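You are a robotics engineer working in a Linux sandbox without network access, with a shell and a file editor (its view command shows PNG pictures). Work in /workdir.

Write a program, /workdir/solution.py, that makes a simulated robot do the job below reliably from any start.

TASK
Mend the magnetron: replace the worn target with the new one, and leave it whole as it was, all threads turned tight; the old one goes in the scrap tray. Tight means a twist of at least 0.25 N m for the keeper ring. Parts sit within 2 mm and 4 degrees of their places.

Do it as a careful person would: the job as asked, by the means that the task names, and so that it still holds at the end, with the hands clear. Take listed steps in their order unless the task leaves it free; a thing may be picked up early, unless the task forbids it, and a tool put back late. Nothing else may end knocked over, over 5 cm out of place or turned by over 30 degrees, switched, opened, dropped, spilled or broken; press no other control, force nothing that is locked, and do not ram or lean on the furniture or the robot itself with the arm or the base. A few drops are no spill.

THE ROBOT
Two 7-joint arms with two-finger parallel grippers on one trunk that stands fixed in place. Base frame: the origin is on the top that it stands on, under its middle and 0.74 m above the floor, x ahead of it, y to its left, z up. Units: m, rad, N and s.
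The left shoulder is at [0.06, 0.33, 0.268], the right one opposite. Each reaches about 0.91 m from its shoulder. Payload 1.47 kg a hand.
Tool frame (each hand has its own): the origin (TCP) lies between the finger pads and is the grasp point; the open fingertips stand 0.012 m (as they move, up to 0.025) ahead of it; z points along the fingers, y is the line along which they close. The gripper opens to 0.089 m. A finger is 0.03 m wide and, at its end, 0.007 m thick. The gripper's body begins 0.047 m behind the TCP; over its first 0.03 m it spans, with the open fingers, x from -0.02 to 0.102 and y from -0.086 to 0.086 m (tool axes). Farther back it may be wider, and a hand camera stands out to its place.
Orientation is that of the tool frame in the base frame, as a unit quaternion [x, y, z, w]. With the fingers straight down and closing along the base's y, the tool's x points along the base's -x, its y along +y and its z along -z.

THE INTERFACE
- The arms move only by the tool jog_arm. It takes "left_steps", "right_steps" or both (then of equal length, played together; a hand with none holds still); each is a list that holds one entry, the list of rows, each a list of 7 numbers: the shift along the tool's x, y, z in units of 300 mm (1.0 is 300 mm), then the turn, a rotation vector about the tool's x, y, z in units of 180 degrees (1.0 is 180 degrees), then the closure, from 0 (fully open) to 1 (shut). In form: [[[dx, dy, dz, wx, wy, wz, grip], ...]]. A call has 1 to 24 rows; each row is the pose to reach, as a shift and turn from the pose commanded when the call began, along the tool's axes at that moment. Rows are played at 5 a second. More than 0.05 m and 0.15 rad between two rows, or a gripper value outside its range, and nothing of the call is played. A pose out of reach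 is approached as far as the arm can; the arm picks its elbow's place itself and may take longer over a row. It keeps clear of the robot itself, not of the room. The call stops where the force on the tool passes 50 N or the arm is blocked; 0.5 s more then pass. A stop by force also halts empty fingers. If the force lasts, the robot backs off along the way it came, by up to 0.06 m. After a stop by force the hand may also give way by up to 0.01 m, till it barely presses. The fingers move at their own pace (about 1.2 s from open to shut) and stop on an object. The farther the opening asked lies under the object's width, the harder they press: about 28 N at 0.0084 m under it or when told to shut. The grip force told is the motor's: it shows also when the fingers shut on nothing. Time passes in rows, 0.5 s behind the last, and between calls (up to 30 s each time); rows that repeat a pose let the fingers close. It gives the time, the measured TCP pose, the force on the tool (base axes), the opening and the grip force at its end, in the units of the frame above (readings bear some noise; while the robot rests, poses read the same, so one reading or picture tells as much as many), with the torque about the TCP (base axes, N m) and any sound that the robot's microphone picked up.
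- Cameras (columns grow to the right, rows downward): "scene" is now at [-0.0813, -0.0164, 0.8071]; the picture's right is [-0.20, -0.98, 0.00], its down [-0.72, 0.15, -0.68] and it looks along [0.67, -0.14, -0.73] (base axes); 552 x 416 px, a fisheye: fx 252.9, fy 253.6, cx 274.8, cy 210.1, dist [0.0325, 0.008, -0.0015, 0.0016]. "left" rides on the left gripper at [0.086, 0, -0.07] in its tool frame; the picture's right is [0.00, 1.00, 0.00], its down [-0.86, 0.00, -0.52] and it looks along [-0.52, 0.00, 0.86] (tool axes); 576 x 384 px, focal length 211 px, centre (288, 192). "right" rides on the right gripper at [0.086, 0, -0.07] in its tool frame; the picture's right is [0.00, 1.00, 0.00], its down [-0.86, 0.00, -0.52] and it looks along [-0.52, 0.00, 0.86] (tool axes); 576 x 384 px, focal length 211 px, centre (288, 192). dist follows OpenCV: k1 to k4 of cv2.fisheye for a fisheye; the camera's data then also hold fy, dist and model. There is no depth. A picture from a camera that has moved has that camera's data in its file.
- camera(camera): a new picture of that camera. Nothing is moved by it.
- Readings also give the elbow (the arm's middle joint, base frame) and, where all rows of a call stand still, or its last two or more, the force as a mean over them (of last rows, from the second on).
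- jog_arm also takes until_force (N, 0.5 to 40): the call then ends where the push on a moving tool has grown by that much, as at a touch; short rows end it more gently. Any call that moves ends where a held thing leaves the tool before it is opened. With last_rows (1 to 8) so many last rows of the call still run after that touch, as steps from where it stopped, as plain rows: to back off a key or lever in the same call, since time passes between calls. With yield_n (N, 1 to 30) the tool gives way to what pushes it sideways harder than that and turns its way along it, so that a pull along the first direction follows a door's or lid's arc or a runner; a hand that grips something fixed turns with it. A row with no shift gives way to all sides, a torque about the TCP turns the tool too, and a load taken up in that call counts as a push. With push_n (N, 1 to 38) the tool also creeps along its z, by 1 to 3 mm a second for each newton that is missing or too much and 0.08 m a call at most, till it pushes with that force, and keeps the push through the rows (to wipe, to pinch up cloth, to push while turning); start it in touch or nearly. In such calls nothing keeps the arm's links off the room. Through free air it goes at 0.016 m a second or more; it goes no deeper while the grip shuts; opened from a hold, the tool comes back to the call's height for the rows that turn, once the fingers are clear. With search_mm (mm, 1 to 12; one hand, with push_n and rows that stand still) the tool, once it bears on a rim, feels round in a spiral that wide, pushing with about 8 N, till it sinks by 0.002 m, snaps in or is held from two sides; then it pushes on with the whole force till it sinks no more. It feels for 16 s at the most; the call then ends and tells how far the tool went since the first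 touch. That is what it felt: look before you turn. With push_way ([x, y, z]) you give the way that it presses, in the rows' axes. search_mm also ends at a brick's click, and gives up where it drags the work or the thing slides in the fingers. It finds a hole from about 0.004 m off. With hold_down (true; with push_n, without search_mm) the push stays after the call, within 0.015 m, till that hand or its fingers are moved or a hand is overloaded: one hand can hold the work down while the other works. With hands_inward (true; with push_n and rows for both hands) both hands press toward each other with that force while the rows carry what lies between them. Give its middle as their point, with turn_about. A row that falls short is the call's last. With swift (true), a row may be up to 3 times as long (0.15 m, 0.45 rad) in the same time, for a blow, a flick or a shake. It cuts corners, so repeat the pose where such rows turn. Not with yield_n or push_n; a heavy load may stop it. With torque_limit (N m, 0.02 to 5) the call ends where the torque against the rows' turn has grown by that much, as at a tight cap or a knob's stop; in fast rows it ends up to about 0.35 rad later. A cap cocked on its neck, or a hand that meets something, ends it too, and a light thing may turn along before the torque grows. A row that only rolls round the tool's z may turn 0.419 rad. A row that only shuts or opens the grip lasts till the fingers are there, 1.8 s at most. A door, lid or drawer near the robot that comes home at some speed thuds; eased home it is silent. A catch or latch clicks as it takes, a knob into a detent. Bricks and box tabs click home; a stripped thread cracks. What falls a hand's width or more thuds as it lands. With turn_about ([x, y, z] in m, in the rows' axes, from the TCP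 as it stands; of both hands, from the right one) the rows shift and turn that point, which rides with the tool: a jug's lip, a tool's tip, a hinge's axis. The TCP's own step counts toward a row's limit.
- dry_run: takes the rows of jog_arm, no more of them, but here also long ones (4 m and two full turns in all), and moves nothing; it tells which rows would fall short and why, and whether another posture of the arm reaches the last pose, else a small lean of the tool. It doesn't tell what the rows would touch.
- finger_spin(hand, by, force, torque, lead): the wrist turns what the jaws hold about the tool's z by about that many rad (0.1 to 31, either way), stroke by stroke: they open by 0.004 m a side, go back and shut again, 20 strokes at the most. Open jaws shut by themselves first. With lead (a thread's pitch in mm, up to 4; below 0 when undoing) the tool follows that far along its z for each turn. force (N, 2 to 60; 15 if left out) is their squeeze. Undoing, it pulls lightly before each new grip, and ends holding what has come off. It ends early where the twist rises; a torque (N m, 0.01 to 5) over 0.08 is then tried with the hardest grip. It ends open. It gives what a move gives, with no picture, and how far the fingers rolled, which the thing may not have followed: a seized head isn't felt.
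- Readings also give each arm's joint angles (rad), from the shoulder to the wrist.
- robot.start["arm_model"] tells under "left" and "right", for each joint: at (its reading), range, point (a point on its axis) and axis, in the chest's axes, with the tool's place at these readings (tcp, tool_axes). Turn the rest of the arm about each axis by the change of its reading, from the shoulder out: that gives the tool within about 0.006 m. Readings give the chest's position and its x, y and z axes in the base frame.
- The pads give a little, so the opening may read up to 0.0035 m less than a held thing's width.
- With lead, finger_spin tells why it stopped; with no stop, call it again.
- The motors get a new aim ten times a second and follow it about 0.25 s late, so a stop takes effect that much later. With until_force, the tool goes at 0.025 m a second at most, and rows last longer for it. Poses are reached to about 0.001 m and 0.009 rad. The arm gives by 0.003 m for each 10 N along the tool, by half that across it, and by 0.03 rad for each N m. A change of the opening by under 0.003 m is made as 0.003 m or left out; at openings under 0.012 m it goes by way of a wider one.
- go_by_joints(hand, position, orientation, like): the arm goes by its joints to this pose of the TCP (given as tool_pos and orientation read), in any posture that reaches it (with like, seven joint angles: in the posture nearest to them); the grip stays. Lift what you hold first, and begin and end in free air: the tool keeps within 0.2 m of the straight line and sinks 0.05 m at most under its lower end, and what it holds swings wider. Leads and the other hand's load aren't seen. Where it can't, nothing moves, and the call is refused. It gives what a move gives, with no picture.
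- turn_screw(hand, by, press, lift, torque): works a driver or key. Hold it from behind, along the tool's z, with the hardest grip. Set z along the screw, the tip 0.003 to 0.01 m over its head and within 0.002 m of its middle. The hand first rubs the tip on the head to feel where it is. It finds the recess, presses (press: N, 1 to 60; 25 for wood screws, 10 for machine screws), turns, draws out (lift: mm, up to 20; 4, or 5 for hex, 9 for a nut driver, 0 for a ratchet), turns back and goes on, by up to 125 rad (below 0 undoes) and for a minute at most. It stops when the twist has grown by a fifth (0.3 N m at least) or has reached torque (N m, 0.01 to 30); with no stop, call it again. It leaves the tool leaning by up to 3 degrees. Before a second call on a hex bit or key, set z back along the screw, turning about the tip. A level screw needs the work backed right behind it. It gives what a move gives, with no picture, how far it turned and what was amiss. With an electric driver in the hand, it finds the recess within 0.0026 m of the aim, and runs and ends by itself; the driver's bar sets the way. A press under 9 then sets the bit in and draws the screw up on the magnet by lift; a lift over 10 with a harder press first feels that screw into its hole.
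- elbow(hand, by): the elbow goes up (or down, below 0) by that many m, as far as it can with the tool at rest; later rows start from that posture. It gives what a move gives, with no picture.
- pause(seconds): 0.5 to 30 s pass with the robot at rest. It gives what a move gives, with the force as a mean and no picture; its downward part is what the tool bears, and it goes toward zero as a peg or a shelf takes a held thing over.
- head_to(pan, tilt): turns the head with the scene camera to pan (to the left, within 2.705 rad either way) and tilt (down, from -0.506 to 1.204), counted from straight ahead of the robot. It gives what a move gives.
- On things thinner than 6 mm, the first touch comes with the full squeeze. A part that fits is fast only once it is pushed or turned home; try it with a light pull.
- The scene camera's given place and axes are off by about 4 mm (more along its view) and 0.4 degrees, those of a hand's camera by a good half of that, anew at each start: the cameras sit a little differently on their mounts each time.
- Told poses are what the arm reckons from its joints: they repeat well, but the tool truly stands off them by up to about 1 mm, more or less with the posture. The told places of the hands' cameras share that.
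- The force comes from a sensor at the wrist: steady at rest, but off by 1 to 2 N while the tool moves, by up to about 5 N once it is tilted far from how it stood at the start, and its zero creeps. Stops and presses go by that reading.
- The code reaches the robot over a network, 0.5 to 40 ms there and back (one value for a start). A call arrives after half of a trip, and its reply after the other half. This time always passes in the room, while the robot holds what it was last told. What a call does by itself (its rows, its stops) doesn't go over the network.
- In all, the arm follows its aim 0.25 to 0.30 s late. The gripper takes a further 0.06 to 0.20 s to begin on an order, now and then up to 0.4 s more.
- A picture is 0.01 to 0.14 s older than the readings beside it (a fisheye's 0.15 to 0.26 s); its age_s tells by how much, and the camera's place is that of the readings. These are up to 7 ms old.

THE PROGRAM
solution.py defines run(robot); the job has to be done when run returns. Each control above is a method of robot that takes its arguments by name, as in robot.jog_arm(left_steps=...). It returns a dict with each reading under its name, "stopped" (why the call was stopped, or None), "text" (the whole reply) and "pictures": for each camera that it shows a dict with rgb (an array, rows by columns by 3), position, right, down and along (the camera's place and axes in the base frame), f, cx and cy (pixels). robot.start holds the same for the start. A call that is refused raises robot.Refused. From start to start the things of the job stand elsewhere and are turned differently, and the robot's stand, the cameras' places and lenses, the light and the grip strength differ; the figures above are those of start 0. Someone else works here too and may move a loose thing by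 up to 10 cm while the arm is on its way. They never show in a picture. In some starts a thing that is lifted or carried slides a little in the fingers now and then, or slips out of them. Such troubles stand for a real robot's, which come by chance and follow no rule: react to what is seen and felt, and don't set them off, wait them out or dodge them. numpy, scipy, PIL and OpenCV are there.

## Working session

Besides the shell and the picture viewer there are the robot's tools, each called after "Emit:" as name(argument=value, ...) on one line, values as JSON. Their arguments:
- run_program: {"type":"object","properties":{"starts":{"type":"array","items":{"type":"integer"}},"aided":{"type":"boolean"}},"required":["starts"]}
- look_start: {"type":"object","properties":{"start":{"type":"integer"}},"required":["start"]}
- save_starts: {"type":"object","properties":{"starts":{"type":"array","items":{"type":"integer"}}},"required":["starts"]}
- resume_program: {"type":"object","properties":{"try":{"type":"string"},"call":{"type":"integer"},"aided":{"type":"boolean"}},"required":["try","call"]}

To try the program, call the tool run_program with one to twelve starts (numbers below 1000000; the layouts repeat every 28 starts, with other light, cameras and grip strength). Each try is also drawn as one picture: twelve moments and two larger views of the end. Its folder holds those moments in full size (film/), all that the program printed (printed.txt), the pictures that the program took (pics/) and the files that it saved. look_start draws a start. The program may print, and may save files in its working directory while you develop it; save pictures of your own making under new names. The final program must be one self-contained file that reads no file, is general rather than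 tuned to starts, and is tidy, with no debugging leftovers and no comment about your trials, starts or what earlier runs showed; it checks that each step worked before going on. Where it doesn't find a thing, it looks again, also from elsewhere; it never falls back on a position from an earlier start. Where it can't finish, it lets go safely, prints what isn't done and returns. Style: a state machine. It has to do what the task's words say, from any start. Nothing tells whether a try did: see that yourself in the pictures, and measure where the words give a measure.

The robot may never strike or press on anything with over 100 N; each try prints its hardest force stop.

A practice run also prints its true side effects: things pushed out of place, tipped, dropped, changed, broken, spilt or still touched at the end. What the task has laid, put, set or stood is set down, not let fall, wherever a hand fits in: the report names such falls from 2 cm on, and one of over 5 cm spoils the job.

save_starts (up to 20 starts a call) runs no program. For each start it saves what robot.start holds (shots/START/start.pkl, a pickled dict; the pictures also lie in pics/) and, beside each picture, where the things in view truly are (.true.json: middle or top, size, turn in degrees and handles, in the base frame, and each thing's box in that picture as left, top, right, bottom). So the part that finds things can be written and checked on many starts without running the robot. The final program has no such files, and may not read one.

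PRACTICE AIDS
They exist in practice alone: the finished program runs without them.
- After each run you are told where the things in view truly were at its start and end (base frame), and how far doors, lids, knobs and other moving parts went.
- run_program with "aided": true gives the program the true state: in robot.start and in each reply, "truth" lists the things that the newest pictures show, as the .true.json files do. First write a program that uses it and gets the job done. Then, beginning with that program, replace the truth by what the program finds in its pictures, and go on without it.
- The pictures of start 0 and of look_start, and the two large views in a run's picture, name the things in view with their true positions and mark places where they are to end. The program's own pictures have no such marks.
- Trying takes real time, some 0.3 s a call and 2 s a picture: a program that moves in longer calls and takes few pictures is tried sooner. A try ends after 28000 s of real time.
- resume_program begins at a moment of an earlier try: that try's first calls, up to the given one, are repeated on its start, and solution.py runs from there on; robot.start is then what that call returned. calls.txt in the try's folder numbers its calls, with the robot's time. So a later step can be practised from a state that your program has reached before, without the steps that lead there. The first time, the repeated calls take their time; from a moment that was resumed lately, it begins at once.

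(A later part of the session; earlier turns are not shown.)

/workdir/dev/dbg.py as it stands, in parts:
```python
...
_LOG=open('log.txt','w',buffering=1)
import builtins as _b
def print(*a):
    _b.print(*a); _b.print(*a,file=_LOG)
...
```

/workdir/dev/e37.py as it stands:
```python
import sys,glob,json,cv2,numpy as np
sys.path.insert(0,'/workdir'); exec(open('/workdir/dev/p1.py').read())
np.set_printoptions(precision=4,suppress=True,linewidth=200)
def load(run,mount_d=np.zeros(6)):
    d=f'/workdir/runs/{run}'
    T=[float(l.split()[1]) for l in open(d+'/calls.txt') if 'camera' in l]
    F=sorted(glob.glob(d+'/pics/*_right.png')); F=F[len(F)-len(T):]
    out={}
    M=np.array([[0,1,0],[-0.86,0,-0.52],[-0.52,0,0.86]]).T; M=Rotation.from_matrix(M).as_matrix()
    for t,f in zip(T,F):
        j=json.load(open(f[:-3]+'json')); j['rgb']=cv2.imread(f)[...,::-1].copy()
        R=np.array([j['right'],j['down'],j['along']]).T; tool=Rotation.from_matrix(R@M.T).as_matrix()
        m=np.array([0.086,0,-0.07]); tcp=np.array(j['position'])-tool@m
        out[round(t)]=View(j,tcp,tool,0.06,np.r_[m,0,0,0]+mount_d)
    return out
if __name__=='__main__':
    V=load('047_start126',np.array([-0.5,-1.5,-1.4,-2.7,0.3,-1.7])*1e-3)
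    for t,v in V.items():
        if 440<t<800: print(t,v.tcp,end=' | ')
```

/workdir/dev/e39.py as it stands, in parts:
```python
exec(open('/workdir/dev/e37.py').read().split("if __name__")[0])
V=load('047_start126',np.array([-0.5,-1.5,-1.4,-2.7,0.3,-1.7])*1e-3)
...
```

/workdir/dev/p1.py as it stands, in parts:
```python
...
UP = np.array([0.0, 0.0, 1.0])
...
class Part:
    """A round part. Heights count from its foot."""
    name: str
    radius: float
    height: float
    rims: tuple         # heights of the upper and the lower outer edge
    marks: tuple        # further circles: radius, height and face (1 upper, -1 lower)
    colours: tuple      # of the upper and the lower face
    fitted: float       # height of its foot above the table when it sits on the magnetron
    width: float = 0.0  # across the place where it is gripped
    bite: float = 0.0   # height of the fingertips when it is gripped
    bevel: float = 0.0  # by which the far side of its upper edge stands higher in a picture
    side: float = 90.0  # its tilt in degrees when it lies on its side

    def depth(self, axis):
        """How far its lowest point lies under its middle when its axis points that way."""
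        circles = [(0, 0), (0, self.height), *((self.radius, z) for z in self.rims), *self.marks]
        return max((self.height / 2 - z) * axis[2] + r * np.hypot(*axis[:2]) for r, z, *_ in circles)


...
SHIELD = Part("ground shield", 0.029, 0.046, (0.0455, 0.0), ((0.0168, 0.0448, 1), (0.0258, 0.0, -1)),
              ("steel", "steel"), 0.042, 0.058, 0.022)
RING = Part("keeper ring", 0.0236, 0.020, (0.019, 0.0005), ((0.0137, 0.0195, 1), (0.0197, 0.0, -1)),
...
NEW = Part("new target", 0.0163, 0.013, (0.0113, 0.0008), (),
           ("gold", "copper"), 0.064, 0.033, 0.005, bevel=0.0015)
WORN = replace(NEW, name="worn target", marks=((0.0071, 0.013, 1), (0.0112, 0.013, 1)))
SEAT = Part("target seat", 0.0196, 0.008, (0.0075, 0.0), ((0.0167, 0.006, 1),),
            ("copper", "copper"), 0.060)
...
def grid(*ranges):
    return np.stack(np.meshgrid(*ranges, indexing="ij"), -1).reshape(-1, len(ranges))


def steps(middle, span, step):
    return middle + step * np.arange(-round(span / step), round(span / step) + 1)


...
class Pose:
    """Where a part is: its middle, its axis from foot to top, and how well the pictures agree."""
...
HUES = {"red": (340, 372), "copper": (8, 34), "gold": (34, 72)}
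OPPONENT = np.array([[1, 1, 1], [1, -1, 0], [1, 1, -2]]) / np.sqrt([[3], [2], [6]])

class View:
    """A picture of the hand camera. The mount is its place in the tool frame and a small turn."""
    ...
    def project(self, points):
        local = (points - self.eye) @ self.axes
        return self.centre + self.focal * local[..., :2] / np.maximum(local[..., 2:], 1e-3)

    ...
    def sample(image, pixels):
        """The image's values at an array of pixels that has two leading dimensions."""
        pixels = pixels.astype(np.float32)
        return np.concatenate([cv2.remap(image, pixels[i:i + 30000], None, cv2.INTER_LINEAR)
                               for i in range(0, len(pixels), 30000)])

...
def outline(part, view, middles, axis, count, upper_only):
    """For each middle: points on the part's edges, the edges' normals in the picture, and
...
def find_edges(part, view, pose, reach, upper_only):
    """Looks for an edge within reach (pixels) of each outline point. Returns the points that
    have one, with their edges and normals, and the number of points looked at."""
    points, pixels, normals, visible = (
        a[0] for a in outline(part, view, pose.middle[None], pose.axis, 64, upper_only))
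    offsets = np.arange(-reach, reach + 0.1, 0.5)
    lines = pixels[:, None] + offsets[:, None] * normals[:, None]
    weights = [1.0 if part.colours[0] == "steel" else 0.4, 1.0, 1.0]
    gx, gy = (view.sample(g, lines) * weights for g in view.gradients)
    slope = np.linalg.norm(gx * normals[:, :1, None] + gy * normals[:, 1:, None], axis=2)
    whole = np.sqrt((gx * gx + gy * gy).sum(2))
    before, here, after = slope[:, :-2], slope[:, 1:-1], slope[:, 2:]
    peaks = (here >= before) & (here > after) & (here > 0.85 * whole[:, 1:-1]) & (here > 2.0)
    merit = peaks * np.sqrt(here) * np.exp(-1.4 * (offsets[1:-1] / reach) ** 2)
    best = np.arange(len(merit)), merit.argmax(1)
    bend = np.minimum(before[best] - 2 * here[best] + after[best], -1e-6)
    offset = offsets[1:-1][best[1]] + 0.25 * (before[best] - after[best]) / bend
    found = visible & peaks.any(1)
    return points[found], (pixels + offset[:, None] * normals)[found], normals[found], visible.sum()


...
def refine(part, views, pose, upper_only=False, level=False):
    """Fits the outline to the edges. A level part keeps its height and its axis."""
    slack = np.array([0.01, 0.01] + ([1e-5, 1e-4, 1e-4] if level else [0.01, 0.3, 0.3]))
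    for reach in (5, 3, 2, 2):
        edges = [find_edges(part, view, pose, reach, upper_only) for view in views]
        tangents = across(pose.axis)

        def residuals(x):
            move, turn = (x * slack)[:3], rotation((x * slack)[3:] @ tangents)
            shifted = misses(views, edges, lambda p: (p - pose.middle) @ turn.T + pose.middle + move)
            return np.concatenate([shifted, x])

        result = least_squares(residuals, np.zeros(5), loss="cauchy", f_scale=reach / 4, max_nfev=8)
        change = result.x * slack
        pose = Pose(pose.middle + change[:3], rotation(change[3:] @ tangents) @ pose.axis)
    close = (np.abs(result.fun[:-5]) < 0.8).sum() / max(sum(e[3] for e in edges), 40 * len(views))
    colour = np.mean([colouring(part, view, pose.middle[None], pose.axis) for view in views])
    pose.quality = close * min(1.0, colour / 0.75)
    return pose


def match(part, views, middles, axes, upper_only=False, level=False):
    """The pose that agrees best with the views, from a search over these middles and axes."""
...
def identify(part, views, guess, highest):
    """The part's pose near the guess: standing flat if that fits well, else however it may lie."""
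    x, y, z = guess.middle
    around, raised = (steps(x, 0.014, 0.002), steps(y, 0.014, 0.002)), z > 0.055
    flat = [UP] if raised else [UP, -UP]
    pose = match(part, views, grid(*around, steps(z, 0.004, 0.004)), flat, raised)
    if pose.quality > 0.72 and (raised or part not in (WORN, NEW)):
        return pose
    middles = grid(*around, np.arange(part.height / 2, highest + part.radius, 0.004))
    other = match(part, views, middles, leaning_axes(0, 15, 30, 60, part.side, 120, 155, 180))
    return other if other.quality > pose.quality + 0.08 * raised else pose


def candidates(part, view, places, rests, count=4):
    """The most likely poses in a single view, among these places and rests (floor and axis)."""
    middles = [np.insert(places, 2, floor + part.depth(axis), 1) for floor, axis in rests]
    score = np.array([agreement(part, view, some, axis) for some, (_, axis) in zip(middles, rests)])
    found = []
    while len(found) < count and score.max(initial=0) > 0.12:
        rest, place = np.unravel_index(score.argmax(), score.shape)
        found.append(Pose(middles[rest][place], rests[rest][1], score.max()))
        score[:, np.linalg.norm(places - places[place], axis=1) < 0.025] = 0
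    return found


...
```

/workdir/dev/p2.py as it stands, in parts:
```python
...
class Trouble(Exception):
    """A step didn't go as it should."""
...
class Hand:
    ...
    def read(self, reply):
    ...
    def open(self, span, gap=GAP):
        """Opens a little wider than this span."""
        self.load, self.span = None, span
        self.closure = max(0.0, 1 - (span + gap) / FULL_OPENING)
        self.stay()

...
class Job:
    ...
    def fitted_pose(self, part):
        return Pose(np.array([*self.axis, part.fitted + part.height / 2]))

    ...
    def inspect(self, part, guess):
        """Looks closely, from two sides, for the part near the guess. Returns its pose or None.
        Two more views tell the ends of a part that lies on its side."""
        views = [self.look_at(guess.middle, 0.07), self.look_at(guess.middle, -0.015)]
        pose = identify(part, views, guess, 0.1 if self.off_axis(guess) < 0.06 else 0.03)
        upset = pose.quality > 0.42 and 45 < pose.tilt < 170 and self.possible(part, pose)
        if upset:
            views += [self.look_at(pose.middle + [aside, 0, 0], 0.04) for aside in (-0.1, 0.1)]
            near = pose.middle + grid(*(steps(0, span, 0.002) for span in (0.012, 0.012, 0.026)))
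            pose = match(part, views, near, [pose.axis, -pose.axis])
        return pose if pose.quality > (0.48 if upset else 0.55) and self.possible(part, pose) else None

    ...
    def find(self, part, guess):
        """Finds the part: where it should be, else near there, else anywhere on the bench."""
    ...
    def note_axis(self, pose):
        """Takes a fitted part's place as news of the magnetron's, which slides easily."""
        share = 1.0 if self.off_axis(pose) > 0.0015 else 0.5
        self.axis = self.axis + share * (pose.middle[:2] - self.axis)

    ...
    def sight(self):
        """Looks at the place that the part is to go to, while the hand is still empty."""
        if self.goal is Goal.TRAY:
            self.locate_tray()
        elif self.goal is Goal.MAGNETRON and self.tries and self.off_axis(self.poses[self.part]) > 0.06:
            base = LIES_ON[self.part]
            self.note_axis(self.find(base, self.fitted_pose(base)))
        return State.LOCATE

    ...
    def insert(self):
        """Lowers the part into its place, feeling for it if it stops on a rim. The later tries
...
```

View /workdir/v/sheet.png

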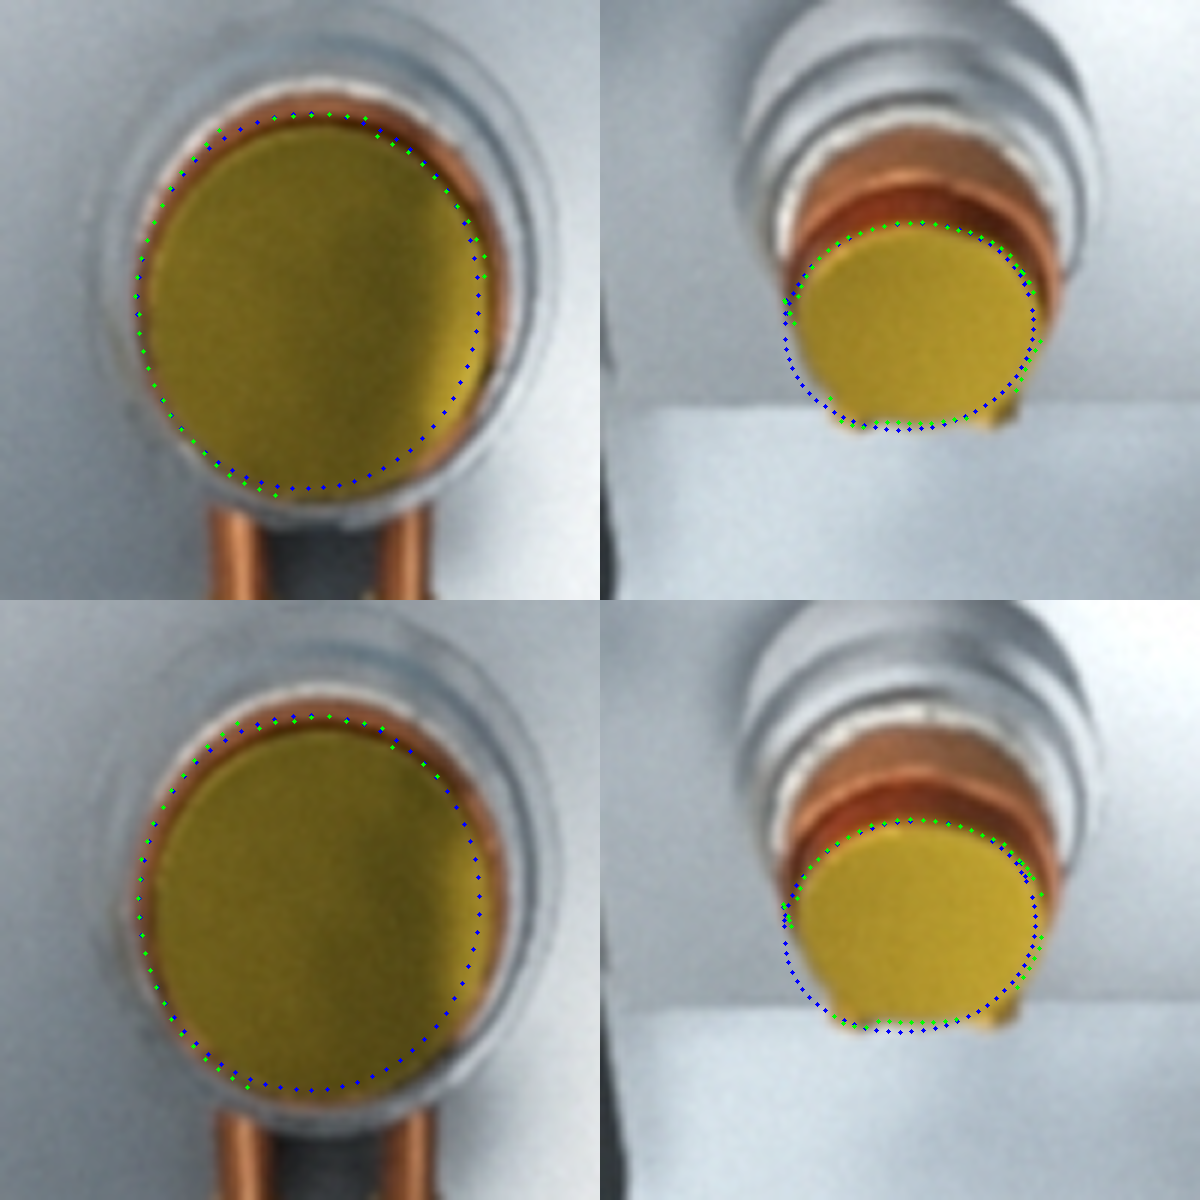

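```bash
cd /workdir; cat > dev/e40.py <<'E'
exec(open('/workdir/dev/e37.py').read().split("if __name__")[0])
import pickle,os
D=[]
for d in sorted(glob.glob('runs/04[68]_*')+glob.glob('runs/03[58]_*')):
    K=[pickle.load(open(f,'rb')) for f in sorted(glob.glob(d+'/k*.pkl'),key=lambda f:int(os.path.basename(f)[1:-4]))]
    for a,b in zip(K,K[1:]):
        if 'mount' not in a[4]: break
        if a[0]==b[0] and a[0] in('LOCATE new target','SIGHT keeper ring','LOCATE worn target') and abs(a[1][2]-.14)<.003 and abs(b[1][2]-.14)<.003 and abs(a[1][1]-b[1][1]-0.085)<0.004 and abs(a[1][0]-b[1][0])<0.004:
            c=np.array([a[1][0],a[1][1]-0.07,0.0705])
            if min(np.hypot(c[0]-x,c[1]+0.19) for x in(0.51,0.56))<0.012:
                D.append((d[5:],'worn' in a[0],c,[(k[4],k[1],k[2],k[3],k[4]['mount']) for k in(a,b)]))
V=load('047_start126',np.array([-0.5,-1.5,-1.4,-2.7,0.3,-1.7])*1e-3)
pickle.dump(D,open('dev/seated.pkl','wb')); print(len(D),sum(d[1] for d in D))
E
python3 dev/e40.py
cat > dev/e41.py <<'E'
exec(open('/workdir/dev/e37.py').read().split("if __name__")[0])
import pickle
D=[(n,WORN if w else NEW,c,[View(*v) for v in vs]) for n,w,c,vs in pickle.load(open('dev/seated.pkl','rb'))]
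V=load('047_start126',np.array([-0.5,-1.5,-1.4,-2.7,0.3,-1.7])*1e-3)
D+=[('126',NEW,np.array([0.5095,-0.189,0.0705]),[V[a],V[b]]) for a,b in [(470,472),(500,503),(513,515),(598,600),(751,754),(764,767)]]
src=open('dev/p1.py').read()
def variant(*reps):
    s=src
    for a,b in reps: assert a in s,a; s=s.replace(a,b)
    g={'__name__':'builtins'}; exec(s,g); return g
def ev(name,g,mod=lambda p:p):
    R=[]
    for n,part,c,vs in D:
        P=g['WORN' if part is WORN else 'NEW']
        p=g['match'](mod(P),vs,grid(steps(c[0],0.014,0.002),steps(c[1],0.014,0.002),steps(c[2],0.004,0.004)),[UP],True)
        R.append([part is WORN,p.quality,*((p.middle-c)*1e3),p.tilt])
    R=np.array(R)
    for w in (0,1):
        r=R[R[:,0]==w]; print(name,'worn' if w else 'new ',len(r),'q',np.percentile(r[:,1],[0,10,50,100]).round(2),'d',r[:,2:5].mean(0).round(1),r[:,2:5].std(0).round(1),'max',abs(r[:,2:5]).max(0).round(1),'tilt',r[:,5].max().round())
    print('    126:',R[-6:,1].round(2),R[-6:,2].round(1)); return R
if __name__=='__main__':
    ev('now',variant())
    ev('r3',variant(('(5, 3, 2, 2)','(3, 2, 2, 2)')))
    ev('r2',variant(('(5, 3, 2, 2)','(2, 2, 2, 2)')))
    ev('seat',variant(),lambda p:replace(p,marks=p.marks+((0.0196,0.0035,1),)))
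E
python3 dev/e41.py
```

```text
78 26
now new  58 q [0.   0.47 0.62 0.79] d [-0.7 -1.1  0.4] [3.3 3.8 2.4] max [15.6 18.3  8. ] tilt 25.0
now worn 26 q [0.   0.88 0.91 0.95] d [-1.7 -0.5 -0.5] [2.2 2.8 0.9] max [12.2 13.8  4.6] tilt 50.0
    126: [0.56 0.52 0.55 0.55 0.42 0.5 ] [ 2.3  2.9  2.4  2.3 -0.7  2.3]
r3 new  58 q [0.   0.43 0.62 0.79] d [-0.8 -1.   0.3] [3.6 3.6 2.9] max [14.  14.6 17.5] tilt 12.0
r3 worn 26 q [0.   0.88 0.91 0.95] d [-1.8 -0.6 -0.4] [2.2 2.9 0.6] max [12.5 14.2  3.2] tilt 21.0
    126: [0.55 0.54 0.55 0.55 0.42 0.51] [ 2.7  2.9  2.4  2.3 -0.7  2.3]
r2 new  58 q [0.   0.46 0.62 0.79] d [-0.9 -1.1  0.6] [3.8 3.9 2.1] max [14.  15.3  7.3] tilt 14.0
r2 worn 26 q [0.   0.88 0.91 0.95] d [-1.8 -0.5 -0.4] [2.2 2.9 0.7] max [12.7 14.1  3.4] tilt 21.0
    126: [0.56 0.53 0.55 0.58 0.42 0.49] [ 2.5  2.6  2.5  2.4 -0.7  2.3]
seat new  58 q [0.   0.45 0.59 0.73] d [-0.9 -0.3 -0.5] [3.2 3.9 2.3] max [13.  17.3 14.8] tilt 22.0
seat worn 26 q [0.   0.78 0.84 0.89] d [-1.9 -0.6 -0.5] [2.1 2.8 0.5] max [12.1 13.8  2. ] tilt 29.0
    126: [0.55 0.55 0.54 0.56 0.47 0.45] [ 1.3  1.   1.2  1.  -0.3 -0.3]
```

```bash
cd /workdir; cat > dev/e42.py <<'E'
exec(open('/workdir/dev/e41.py').read().split("if __name__")[0])
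ims=[];qs=[]
for n,part,c,vs in D:
    if part is WORN: continue
    p=match(NEW,vs,grid(steps(c[0],0.014,0.002),steps(c[1],0.014,0.002),steps(c[2],0.004,0.004)),[UP],True)
    qs.append(f'{n[-3:]}:{p.quality:.2f}')
    if len(qs)%6: continue
    for v in vs:
        cc=v.project(p.middle+[0,0,0.004]).astype(int); K=4
        im=cv2.resize(v.rgb[cc[1]-38:cc[1]+38,cc[0]-38:cc[0]+38,::-1].copy(),None,fx=K,fy=K,interpolation=cv2.INTER_CUBIC)
        f=lambda q: tuple(((q-cc+38+0.5)*K).astype(int))
        pts,pix,nr,vis=(x[0] for x in outline(NEW,v,p.middle[None],p.axis,64,True))
        for q in pix[vis]: cv2.circle(im,f(q),1,(255,0,0),-1)
        e=find_edges(NEW,v,p,2,True)
        for q in e[1]: cv2.circle(im,f(q),1,(0,255,0),-1)
        cv2.putText(im,qs[-1],(2,14),0,0.5,(0,0,255),2); ims.append(im)
print(*qs)
ims=ims[:16]
cv2.imwrite('v/sheet.png',np.vstack([np.hstack(ims[i:i+4]) for i in range(0,16,4)]))
E
python3 dev/e42.py
```

```text
Traceback (most recent call last):
  File "/workdir/dev/e42.py", line 1, in <module>
    exec(open('/workdir/dev/e41.py').read().split("if __name__")[0])
    ~~~~^^^^^^^^^^^^^^^^^^^^^^^^^^^^^^^^^^^^^^^^^^^^^^^^^^^^^^^^^^^^
  File "<string>", line 1
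    exec(open('/workdir/dev/e37.py').read().split("
                                                  ^
SyntaxError: unterminated string literal (detected at line 1)
```

View /workdir/v/sheet.png

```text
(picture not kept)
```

```bash
cd /workdir; sed -i "1s/.*/exec(open('\/workdir\/dev\/e41.py').read().rsplit('if __name__',1)[0])/" dev/e42.py; python3 dev/e42.py
```

```text
100:0.73 101:0.62 102:0.69 103:0.60 104:0.73 105:0.64 105:0.69 105:0.72 105:0.70 106:0.76 107:0.77 107:0.73 107:0.71 108:0.77 109:0.69 109:0.70 rt0:0.70 rt0:0.79 rt0:0.76 104:0.00 104:0.00 104:0.68 104:0.70 104:0.73 rt6:0.00 rt6:0.00 rt6:0.56 rt6:0.58 rt6:0.45 rt6:0.61 rt6:0.55 rt6:0.62 rt6:0.48 rt6:0.49 rt6:0.66 rt6:0.52 rt6:0.58 rt6:0.62 rt6:0.53 110:0.61 111:0.78 112:0.73 113:0.70 114:0.61 115:0.55 115:0.62 116:0.56 117:0.64 118:0.67 119:0.74 119:0.73 126:0.61 126:0.56 126:0.52 126:0.55 126:0.55 126:0.42 126:0.50
```

View /workdir/v/sheet.png

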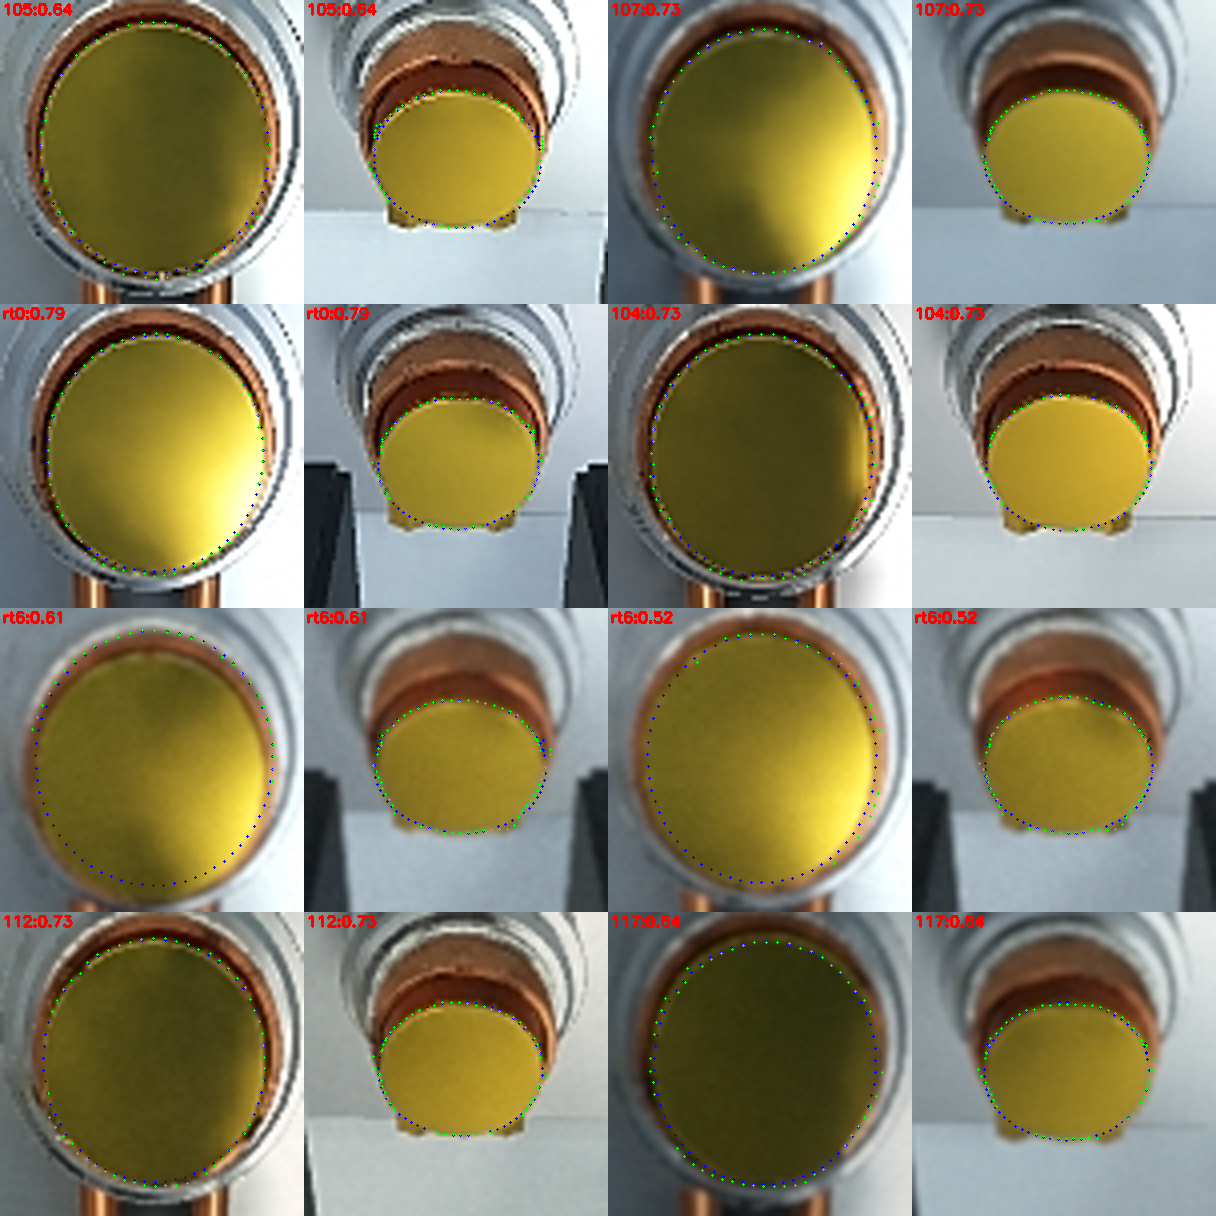

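```bash
cd /workdir; cat > dev/e43.py <<'E'
exec(open('/workdir/dev/e41.py').read().rsplit('if __name__',1)[0])
OPPONENT[:]=np.array([[1,1,1],[-1,2,-1],[1,0,-1]])/np.sqrt([[3],[6],[2]])
def run(g,P,c,vs): return g['match'](P,vs,grid(steps(c[0],0.014,0.002),steps(c[1],0.014,0.002),steps(c[2],0.004,0.004)),[UP],True)
g0=variant()
D=[d for d in D if d[1] is NEW]
there=np.array([run(g0,g0['NEW'],d[2],d[3]).quality>0.05 for d in D])
W='[1.0 if part.colours[0] == "steel" else 0.4, 1.0, 1.0]'
for w,kw in [(W,{}),('[0,1,0]',{}),('[0.1,1,0.2]',{}),('[0,1.5,0]',{}),('[0,1,0]',dict(radius=0.016)),('[0,1,0]',dict(radius=0.0157)),('[0,1,0]',dict(radius=0.016,bevel=0.001,rims=(0.0118,0.0008))),('[0,1,0]',dict(radius=0.016,bevel=0.0005,rims=(0.012,0.0008)))]:
    g=variant((W,w)); R=[]
    for n,_,c,vs in D:
        p=run(g,replace(g['NEW'],**kw),c,vs); R.append([p.quality,*((p.middle-c)*1e3),p.tilt])
    R=np.array(R); r=R[there]
    print(w[:12],kw,'q',np.percentile(r[:,0],[0,10,50,100]).round(2),'d',r[:,1:4].mean(0).round(1),r[:,1:4].std(0).round(1),'zmax',abs(r[:,3]).max().round(1),'tilt',np.percentile(r[:,4],[50,100]).round(1),'absent',R[~there,0].max().round(2))
    print('    126:',R[-6:,0].round(2),R[-6:,1].round(1),R[-6:,2].round(1))
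E
python3 dev/e43.py
```

```text
[1.0 if part {} q [0.42 0.52 0.64 0.79] d [ 0.  -0.2  0.9] [1.8 1.7 1.5] zmax 4.5 tilt [ 2.1 13.9] absent 0.0
    126: [0.56 0.52 0.55 0.55 0.42 0.5 ] [ 2.3  2.9  2.4  2.3 -0.7  2.3] [-0.2  0.2 -0.2 -0.4  0.2  1.2]
[0,1,0] {} q [0.65 0.7  0.8  0.94] d [-0.   0.2  0.4] [1.7 1.3 1. ] zmax 2.5 tilt [1.4 8.3] absent 0.0
    126: [0.8  0.77 0.81 0.8  0.79 0.78] [1.2 1.4 1.1 0.9 1.  0.7] [1.3 1.3 1.  1.  1.  1.1]
[0.1,1,0.2] {} q [0.62 0.71 0.78 0.93] d [-0.   0.1  0.7] [1.7 1.2 1.2] zmax 3.9 tilt [ 1.2 12.4] absent 0.0
    126: [0.75 0.77 0.8  0.79 0.78 0.79] [1.3 1.3 1.  0.9 0.9 0.7] [1.3 1.3 1.  1.  1.1 1.1]
[0,1.5,0] {} q [0.65 0.7  0.8  0.94] d [-0.   0.2  0.4] [1.7 1.3 1. ] zmax 2.5 tilt [1.4 8.3] absent 0.0
    126: [0.8  0.77 0.81 0.8  0.79 0.78] [1.2 1.4 1.1 0.9 1.  0.7] [1.3 1.3 1.  1.  1.  1.1]
[0,1,0] {'radius': 0.016} q [0.56 0.64 0.68 0.86] d [-0.1 -0.   0.7] [1.8 1.4 0.9] zmax 2.9 tilt [ 2.2 11.6] absent 0.0
    126: [0.67 0.67 0.74 0.64 0.68 0.6 ] [1.5 1.  1.2 1.1 0.8 0.8] [0.5 0.3 1.1 0.3 0.9 0.9]
[0,1,0] {'radius': 0.0157} q [0.51 0.58 0.61 0.67] d [-0.1 -0.4  0.9] [1.8 1.3 0.7] zmax 3.0 tilt [ 2.3 14. ] absent 0.0
    126: [0.6  0.58 0.6  0.63 0.58 0.62] [1.6 1.2 1.5 1.3 0.6 0.8] [ 0.4  0.1 -0.1 -0.  -0.1 -0.3]
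[0,1,0] {'radius': 0.016, 'bevel': 0.001, 'rims': (0.0118, 0.0008)} q [0.55 0.62 0.67 0.83] d [-0.1  0.   0.4] [1.8 1.4 0.9] zmax 2.8 tilt [ 2.9 12.6] absent 0.0
    126: [0.64 0.66 0.73 0.65 0.64 0.59] [1.5 1.1 1.2 1.2 0.8 0.8] [0.6 0.4 1.2 0.3 1.  0.9]
[0,1,0] {'radius': 0.016, 'bevel': 0.0005, 'rims': (0.012, 0.0008)} q [0.55 0.62 0.67 0.83] d [-0.1  0.1  0.5] [1.8 1.4 0.9] zmax 2.8 tilt [ 3.4 13.4] absent 0.0
    126: [0.63 0.64 0.71 0.65 0.64 0.67] [1.5 1.1 1.1 1.2 0.8 0.8] [0.7 0.5 1.1 0.4 1.  0.1]
```

```bash
cd /workdir; python3 - <<'E'
s=open('dev/e43.py').read()
a=s.index('for w,kw in'); b=s.index(']:\n',a)
s=s[:a]+"for w,kw in [('[0,1,0]',{}),('[0,1,0]',dict(radius=0.0165)),('[0,1,0]',dict(radius=0.0167)),('[0,1,0]',dict(radius=0.0165,bevel=0.001,rims=(0.0115,0.0008))),('[0,1,0]',dict(radius=0.0165,bevel=0.002,rims=(0.011,0.0008)))"+s[b:]
s+="    print('    ',[(D[i][0][-7:],R[i].round(1).tolist()) for i in np.flatnonzero(there&((abs(R[:,3])>1.9)|(R[:,4]>5)))])\n"
open('dev/e44.py','w').write(s)
E
python3 dev/e44.py
```

```text
[0,1,0] {} q [0.65 0.7  0.8  0.94] d [-0.   0.2  0.4] [1.7 1.3 1. ] zmax 2.5 tilt [1.4 8.3] absent 0.0
    126: [0.8  0.77 0.81 0.8  0.79 0.78] [1.2 1.4 1.1 0.9 1.  0.7] [1.3 1.3 1.  1.  1.  1.1]
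     [('tart103', [0.7, 0.3, 0.4, 1.3, 8.3]), ('_start6', [0.8, 0.6, -1.9, 2.2, 1.8]), ('_start6', [0.8, -0.1, -1.8, 2.5, 3.8]), ('_start6', [0.8, -0.3, -0.2, 2.5, 5.7]), ('tart114', [0.8, -0.5, 0.2, 1.9, 7.1]), ('tart116', [0.8, 0.6, -0.3, 1.2, 5.5]), ('tart118', [0.8, 0.4, 0.4, 0.6, 5.2]), ('126', [0.8, 1.2, 1.3, 0.9, 5.2]), ('126', [0.8, 1.4, 1.3, 2.1, 6.1]), ('126', [0.8, 0.9, 1.0, 1.5, 5.1]), ('126', [0.8, 1.0, 1.0, 1.6, 5.3]), ('126', [0.8, 0.7, 1.1, 2.0, 7.3])]
[0,1,0] {'radius': 0.0165} q [0.73 0.8  0.84 0.94] d [ 0.   0.2 -0.1] [1.7 1.2 0.9] zmax 1.7 tilt [1.9 6.7] absent 0.0
    126: [0.83 0.77 0.81 0.83 0.78 0.79] [1.1 1.4 1.1 0.9 1.1 0.6] [1.1 1.1 0.8 0.8 0.9 0.9]
     [('tart103', [0.8, 0.5, 0.4, 0.5, 6.7]), ('tart116', [0.8, 0.8, -0.4, 0.4, 6.2]), ('tart117', [0.8, 0.9, 0.8, 0.8, 5.2])]
[0,1,0] {'radius': 0.0167} q [0.76 0.82 0.86 0.93] d [ 0.   0.2 -0.6] [1.7 1.2 0.8] zmax 1.8 tilt [3.2 6.3] absent 0.0
    126: [0.83 0.83 0.83 0.84 0.82 0.85] [1.2 1.4 1.1 1.  0.9 0.7] [1.1 0.9 0.7 0.7 0.7 0.6]
     [('tart116', [0.8, 0.8, -0.5, -0.5, 6.3])]
[0,1,0] {'radius': 0.0165, 'bevel': 0.001, 'rims': (0.0115, 0.0008)} q [0.73 0.8  0.86 0.94] d [0.  0.3 0. ] [1.7 1.2 0.9] zmax 1.8 tilt [1.3 7.4] absent 0.0
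    126: [0.84 0.79 0.84 0.86 0.79 0.8 ] [1.1 1.4 1.1 0.9 1.  0.7] [1.2 1.2 0.9 0.9 1.  0.9]
     [('tart103', [0.8, 0.4, 0.4, 0.7, 7.4]), ('tart116', [0.8, 0.8, -0.3, 0.5, 5.9]), ('tart117', [0.8, 0.8, 0.9, 0.9, 5.7])]
[0,1,0] {'radius': 0.0165, 'bevel': 0.002, 'rims': (0.011, 0.0008)} q [0.73 0.8  0.85 0.94] d [ 0.   0.1 -0.1] [1.6 1.2 0.9] zmax 1.7 tilt [2.6 6. ] absent 0.0
    126: [0.86 0.79 0.83 0.82 0.77 0.78] [1.1 1.4 1.1 0.9 1.1 0.6] [0.9 1.  0.6 0.7 0.7 0.7]
     [('tart103', [0.8, 0.5, 0.3, 0.5, 5.6]), ('tart116', [0.8, 0.8, -0.6, 0.0, 6.0])]
```

```bash
cd /workdir; cp dev/p1.py dev/p1_v5.py; cp dev/p2.py dev/p2_v5.py; cat dev/ed.py; python3 - <<'E'
import sys; sys.path.insert(0,'dev')
def rep(f,a,b):
    s=open(f).read(); assert s.count(a)==1,(a,s.count(a)); open(f,'w').write(s.replace(a,b))
f='dev/p1.py'
rep(f,'''    side: float = 90.0  # its tilt in degrees when it lies on its side
''','''    side: float = 90.0  # its tilt in degrees when it lies on its side
    contrast: tuple = (0.4, 1.0, 1.0)   # how much its edges tell in brightness, green and red
''')
rep(f,'''("steel", "steel"), 0.042, 0.058, 0.022)''','''("steel", "steel"), 0.042, 0.058, 0.022, contrast=(1.0, 1.0, 1.0))''')
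rep(f,'''SEAT = Part(''','''SEATED = replace(NEW, radius=0.0165, contrast=(0.0, 1.0, 0.0))      # green tells it from the seat's rim
SEAT = Part(''')
rep(f,'[[1, 1, 1], [1, -1, 0], [1, 1, -2]]) / np.sqrt([[3], [2], [6]])','[[1, 1, 1], [-1, 2, -1], [1, 0, -1]]) / np.sqrt([[3], [6], [2]])')
rep(f,'''    weights = [1.0 if part.colours[0] == "steel" else 0.4, 1.0, 1.0]
    gx, gy = (view.sample(g, lines) * weights for g in view.gradients)''','''    gx, gy = (view.sample(g, lines) * part.contrast for g in view.gradients)''')
rep(f,'''    flat = [UP] if raised else [UP, -UP]
    pose = match(part, views, grid(*around, steps(z, 0.004, 0.004)), flat, raised)
''','''    model, flat = SEATED if raised and part is NEW else part, [UP] if raised else [UP, -UP]
    pose = match(model, views, grid(*around, steps(z, 0.004, 0.004)), flat, raised)
''')
rep(f,'''def candidates(''','''def grooved(views, pose):
    """How well the groove of a worn target is seen near this pose."""
    near = pose.middle + grid(*(steps(0, span, 0.002) for span in (0.006, 0.006, 0.016)))
    found = match(WORN, views, near, [UP], True)
    return found.quality


def candidates(''')
E
cat > dev/e45.py <<'E'
exec(open('/workdir/dev/e37.py').read().split("if __name__")[0])
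import pickle,os,re,collections
R=collections.defaultdict(list)
for d in sorted(glob.glob('runs/04[68]_*')+glob.glob('runs/03[58]_*')+glob.glob('runs/04[0-5]_*')):
    if not os.path.exists(d+'/log.txt'): continue
    last={}
    for l in open(d+'/log.txt'):
        m=re.match(r'@   k(\d+) match\[(\d+)\] (new|worn) target \[(.*?)\] tilt (\d+) q (\S+)',l)
        if m and float(m[6])>0.5 and m[2] not in('3',):
            if int(m[1]) not in last or float(m[6])>last[int(m[1])][3]: last[int(m[1])]=(m[3],np.array(m[4].split(),float),int(m[5]),float(m[6]))
    for k,(n,c,tilt,q) in last.items():
        try: K=[pickle.load(open(f'{d}/k{i:02d}.pkl','rb')) for i in (k-1,k)]
        except FileNotFoundError: continue
        if 'mount' not in K[0][4]: continue
        vs=[View(a[4],a[1],a[2],a[3],a[4]['mount']) for a in K]
        R[n,'seat' if c[2]>0.055 else 'low','up' if tilt<20 else 'upset'].append(grooved(vs,Pose(c)))
for k,v in sorted(R.items()): print(k,len(v),np.percentile(v,[0,10,50,90,100]).round(2))
V=load('047_start126',np.array([-0.5,-1.5,-1.4,-2.7,0.3,-1.7])*1e-3)
for a,b in [(522,524),(605,607),(774,778)]:
    for z in (0.0705,0.0145):
        p=identify(NEW,[V[a],V[b]],Pose(np.array([0.647,-0.119,z])),0.03); print(a,p.middle,round(p.tilt),round(p.quality,2),round(grooved([V[a],V[b]],p),2))
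for a,b in [(470,472),(500,503),(513,515),(598,600),(751,754),(764,767)]:
    p=identify(NEW,[V[a],V[b]],Pose(np.array([0.5095,-0.189,0.0705])),0.1); print(a,p.middle,round(p.tilt),round(p.quality,2),round(grooved([V[a],V[b]],p),2))
E
time python3 dev/e45.py
```

```text
class F:
    def __init__(s,n): s.n=n; s.s=open(n).read()
    def rep(s,a,b,n=1):
        assert s.s.count(a)==n,(s.s.count(a),a)
        s.s=s.s.replace(a,b)
    def between(s,a,b,t):
        i=s.s.index(a); j=s.s.index(b,i); s.s=s.s[:i]+t+s.s[j:]
    def save(s): open(s.n,'w').write(s.s)
('new', 'low', 'up') 60 [0.32 0.34 0.35 0.38 0.96]
('new', 'low', 'upset') 57 [0.   0.   0.03 0.97 0.99]
('new', 'seat', 'up') 55 [0.18 0.19 0.23 0.27 0.31]
('new', 'seat', 'upset') 5 [0. 0. 0. 0. 0.]
('worn', 'low', 'up') 37 [0.93 0.95 0.98 1.   1.  ]
('worn', 'low', 'upset') 4 [0.09 0.1  0.16 0.22 0.24]
('worn', 'seat', 'up') 27 [0.87 0.89 0.92 0.94 0.96]
('worn', 'seat', 'upset') 4 [0. 0. 0. 0. 0.]
522 [ 0.6439 -0.1166  0.0034] 11 0.48 0.97
522 [ 0.6448 -0.1161  0.0076] 5 0.58 0.97
605 [ 0.6452 -0.1207  0.0114] 30 0.51 1.0
605 [ 0.6452 -0.1207  0.0114] 30 0.51 1.0
774 [ 0.6451 -0.1209  0.0163] 34 0.6 0.99
774 [ 0.6451 -0.1209  0.0163] 34 0.6 0.99
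470 [ 0.5106 -0.1879  0.0705] 3 0.83 0.2
500 [ 0.5109 -0.1879  0.0716] 2 0.77 0.21
513 [ 0.5106 -0.1882  0.071 ] 2 0.81 0.2
598 [ 0.5104 -0.1882  0.071 ] 3 0.83 0.17
751 [ 0.5106 -0.1881  0.0713] 3 0.78 0.18
764 [ 0.5101 -0.1881  0.0715] 3 0.79 0.2
real	0m45.356s
user	0m39.118s
sys	0m5.486s
```

```bash
cd /workdir; sed -e "s/^        R\[n,.*/        if n=='new' and (s:=grooved(vs,Pose(c)))>0.42: print(d[5:],k,c,tilt,q,round(s,2),[np.round(t['centre'],3) for t in K[1][5] if 'worn' in t['name']],[l.split('target')[1].split('tilt')[0] for l in open(d+'\/log.txt') if 'match' in l and 'worn' in l][-1:])/" -e '/^V=load/,$d' dev/e45.py > dev/e46.py; python3 dev/e46.py | sed 's/  */ /g'
```

```text
038_start104 98 [ 0.7597 -0.1259 0.0123] 14 0.56 0.96 [array([ 0.76 , -0.133, 0.019])] [' [ 0.7597 -0.1317 0.0179] ']
038_start104 109 [ 0.7596 -0.1313 0.0164] 40 0.65 0.96 [array([ 0.76 , -0.133, 0.019])] [' [ 0.7597 -0.1317 0.0179] ']
038_start6 86 [ 0.668 -0.1581 0.0139] 31 0.56 0.98 [array([ 0.667, -0.159, 0.019])] [' [ 0.6665 -0.1595 0.0178] ']
038_start6 95 [ 0.663 -0.1581 0.0221] 34 0.52 0.97 [array([ 0.667, -0.159, 0.019])] [' [ 0.6665 -0.1595 0.0178] ']
038_start6 97 [ 0.667 -0.158 0.0145] 33 0.6 0.99 [array([ 0.667, -0.159, 0.019])] [' [ 0.6665 -0.1595 0.0178] ']
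038_start6 172 [ 0.6683 -0.158 0.0125] 30 0.58 0.98 [array([ 0.667, -0.159, 0.019])] [' [ 0.6665 -0.1595 0.0178] ']
038_start6 207 [ 0.6675 -0.1583 0.014 ] 32 0.58 0.98 [array([ 0.667, -0.159, 0.019])] [' [ 0.6665 -0.1595 0.0178] ']
038_start6 218 [ 0.6681 -0.1582 0.0165] 32 0.63 0.97 [array([ 0.667, -0.159, 0.019])] [' [ 0.6665 -0.1595 0.0178] ']
038_start6 232 [ 0.6646 -0.1555 0.0078] 27 0.53 0.98 [array([ 0.667, -0.159, 0.019])] [' [ 0.6665 -0.1595 0.0178] ']
046_start115 41 [ 0.6601 -0.1077 0.0128] 33 0.58 0.99 [] [' [ 0.6606 -0.1082 0.0185] ']
```

```bash
cd /workdir; python3 - <<'E'
def rep(f,a,b):
    s=open(f).read(); assert s.count(a)==1,(a,s.count(a)); open(f,'w').write(s.replace(a,b))
rep('dev/p1.py','''    """How well the groove of a worn target is seen near this pose."""
    near = pose.middle + grid(*(steps(0, span, 0.002) for span in (0.006, 0.006, 0.016)))
    found = match(WORN, views, near, [UP], True)
    return found.quality
''','''    """Whether the target near this pose shows the groove of the worn one."""
    near = pose.middle + grid(*(steps(0, span, 0.002) for span in (0.006, 0.006, 0.016)))
    return match(WORN, views, near, [UP], True).quality > 0.65
''')
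rep('dev/p1.py','''    model, flat = SEATED if raised and part is NEW else part, [UP] if raised else [UP, -UP]
''','''    model = SEATED if raised and part is NEW else part
    flat = [UP] if raised else [UP, -UP]
''')
rep('dev/p2.py','''        upset = pose.quality > 0.42 and 45''','''        if part is NEW and grooved(views, pose):
            return None
        upset = pose.quality > 0.42 and 45''')
rep('dev/p2.py','''            self.note_axis(self.find(base, self.fitted_pose(base)))
''','''            pose = self.find(base, self.fitted_pose(base))
            if abs(pose.middle[2] - self.fitted_pose(base).middle[2]) > 0.006:
                raise Trouble(f"the {base.name} isn't seen on the magnetron")
            self.note_axis(pose)
''')
E
cat dev/p1.py dev/p2.py > solution.py; cp solution.py dev/final_v2.py; awk 'length>105' solution.py; python3 -c "import solution" && diff dev/final_v1.py solution.py
```

```text
42a43
>     contrast: tuple = (0.4, 1.0, 1.0)   # how much its edges tell in brightness, green and red
53c54
<               ("steel", "steel"), 0.042, 0.058, 0.022)
---
>               ("steel", "steel"), 0.042, 0.058, 0.022, contrast=(1.0, 1.0, 1.0))
58a60
> SEATED = replace(NEW, radius=0.0165, contrast=(0.0, 1.0, 0.0))      # green tells it from the seat's rim
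125c127
< OPPONENT = np.array([[1, 1, 1], [1, -1, 0], [1, 1, -2]]) / np.sqrt([[3], [2], [6]])
---
> OPPONENT = np.array([[1, 1, 1], [-1, 2, -1], [1, 0, -1]]) / np.sqrt([[3], [6], [2]])
267,268c269
<     weights = [1.0 if part.colours[0] == "steel" else 0.4, 1.0, 1.0]
<     gx, gy = (view.sample(g, lines) * weights for g in view.gradients)
---
>     gx, gy = (view.sample(g, lines) * part.contrast for g in view.gradients)
322a324
>     model = SEATED if raised and part is NEW else part
324c326
<     pose = match(part, views, grid(*around, steps(z, 0.004, 0.004)), flat, raised)
---
>     pose = match(model, views, grid(*around, steps(z, 0.004, 0.004)), flat, raised)
331a334,339
> def grooved(views, pose):
>     """Whether the target near this pose shows the groove of the worn one."""
>     near = pose.middle + grid(*(steps(0, span, 0.002) for span in (0.006, 0.006, 0.016)))
>     return match(WORN, views, near, [UP], True).quality > 0.65
> 
> 
746a755,756
>         if part is NEW and grooved(views, pose):
>             return None
974c984,987
<             self.note_axis(self.find(base, self.fitted_pose(base)))
---
>             pose = self.find(base, self.fitted_pose(base))
>             if abs(pose.middle[2] - self.fitted_pose(base).middle[2]) > 0.006:
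>                 raise Trouble(f"the {base.name} isn't seen on the magnetron")
>             self.note_axis(pose)
```

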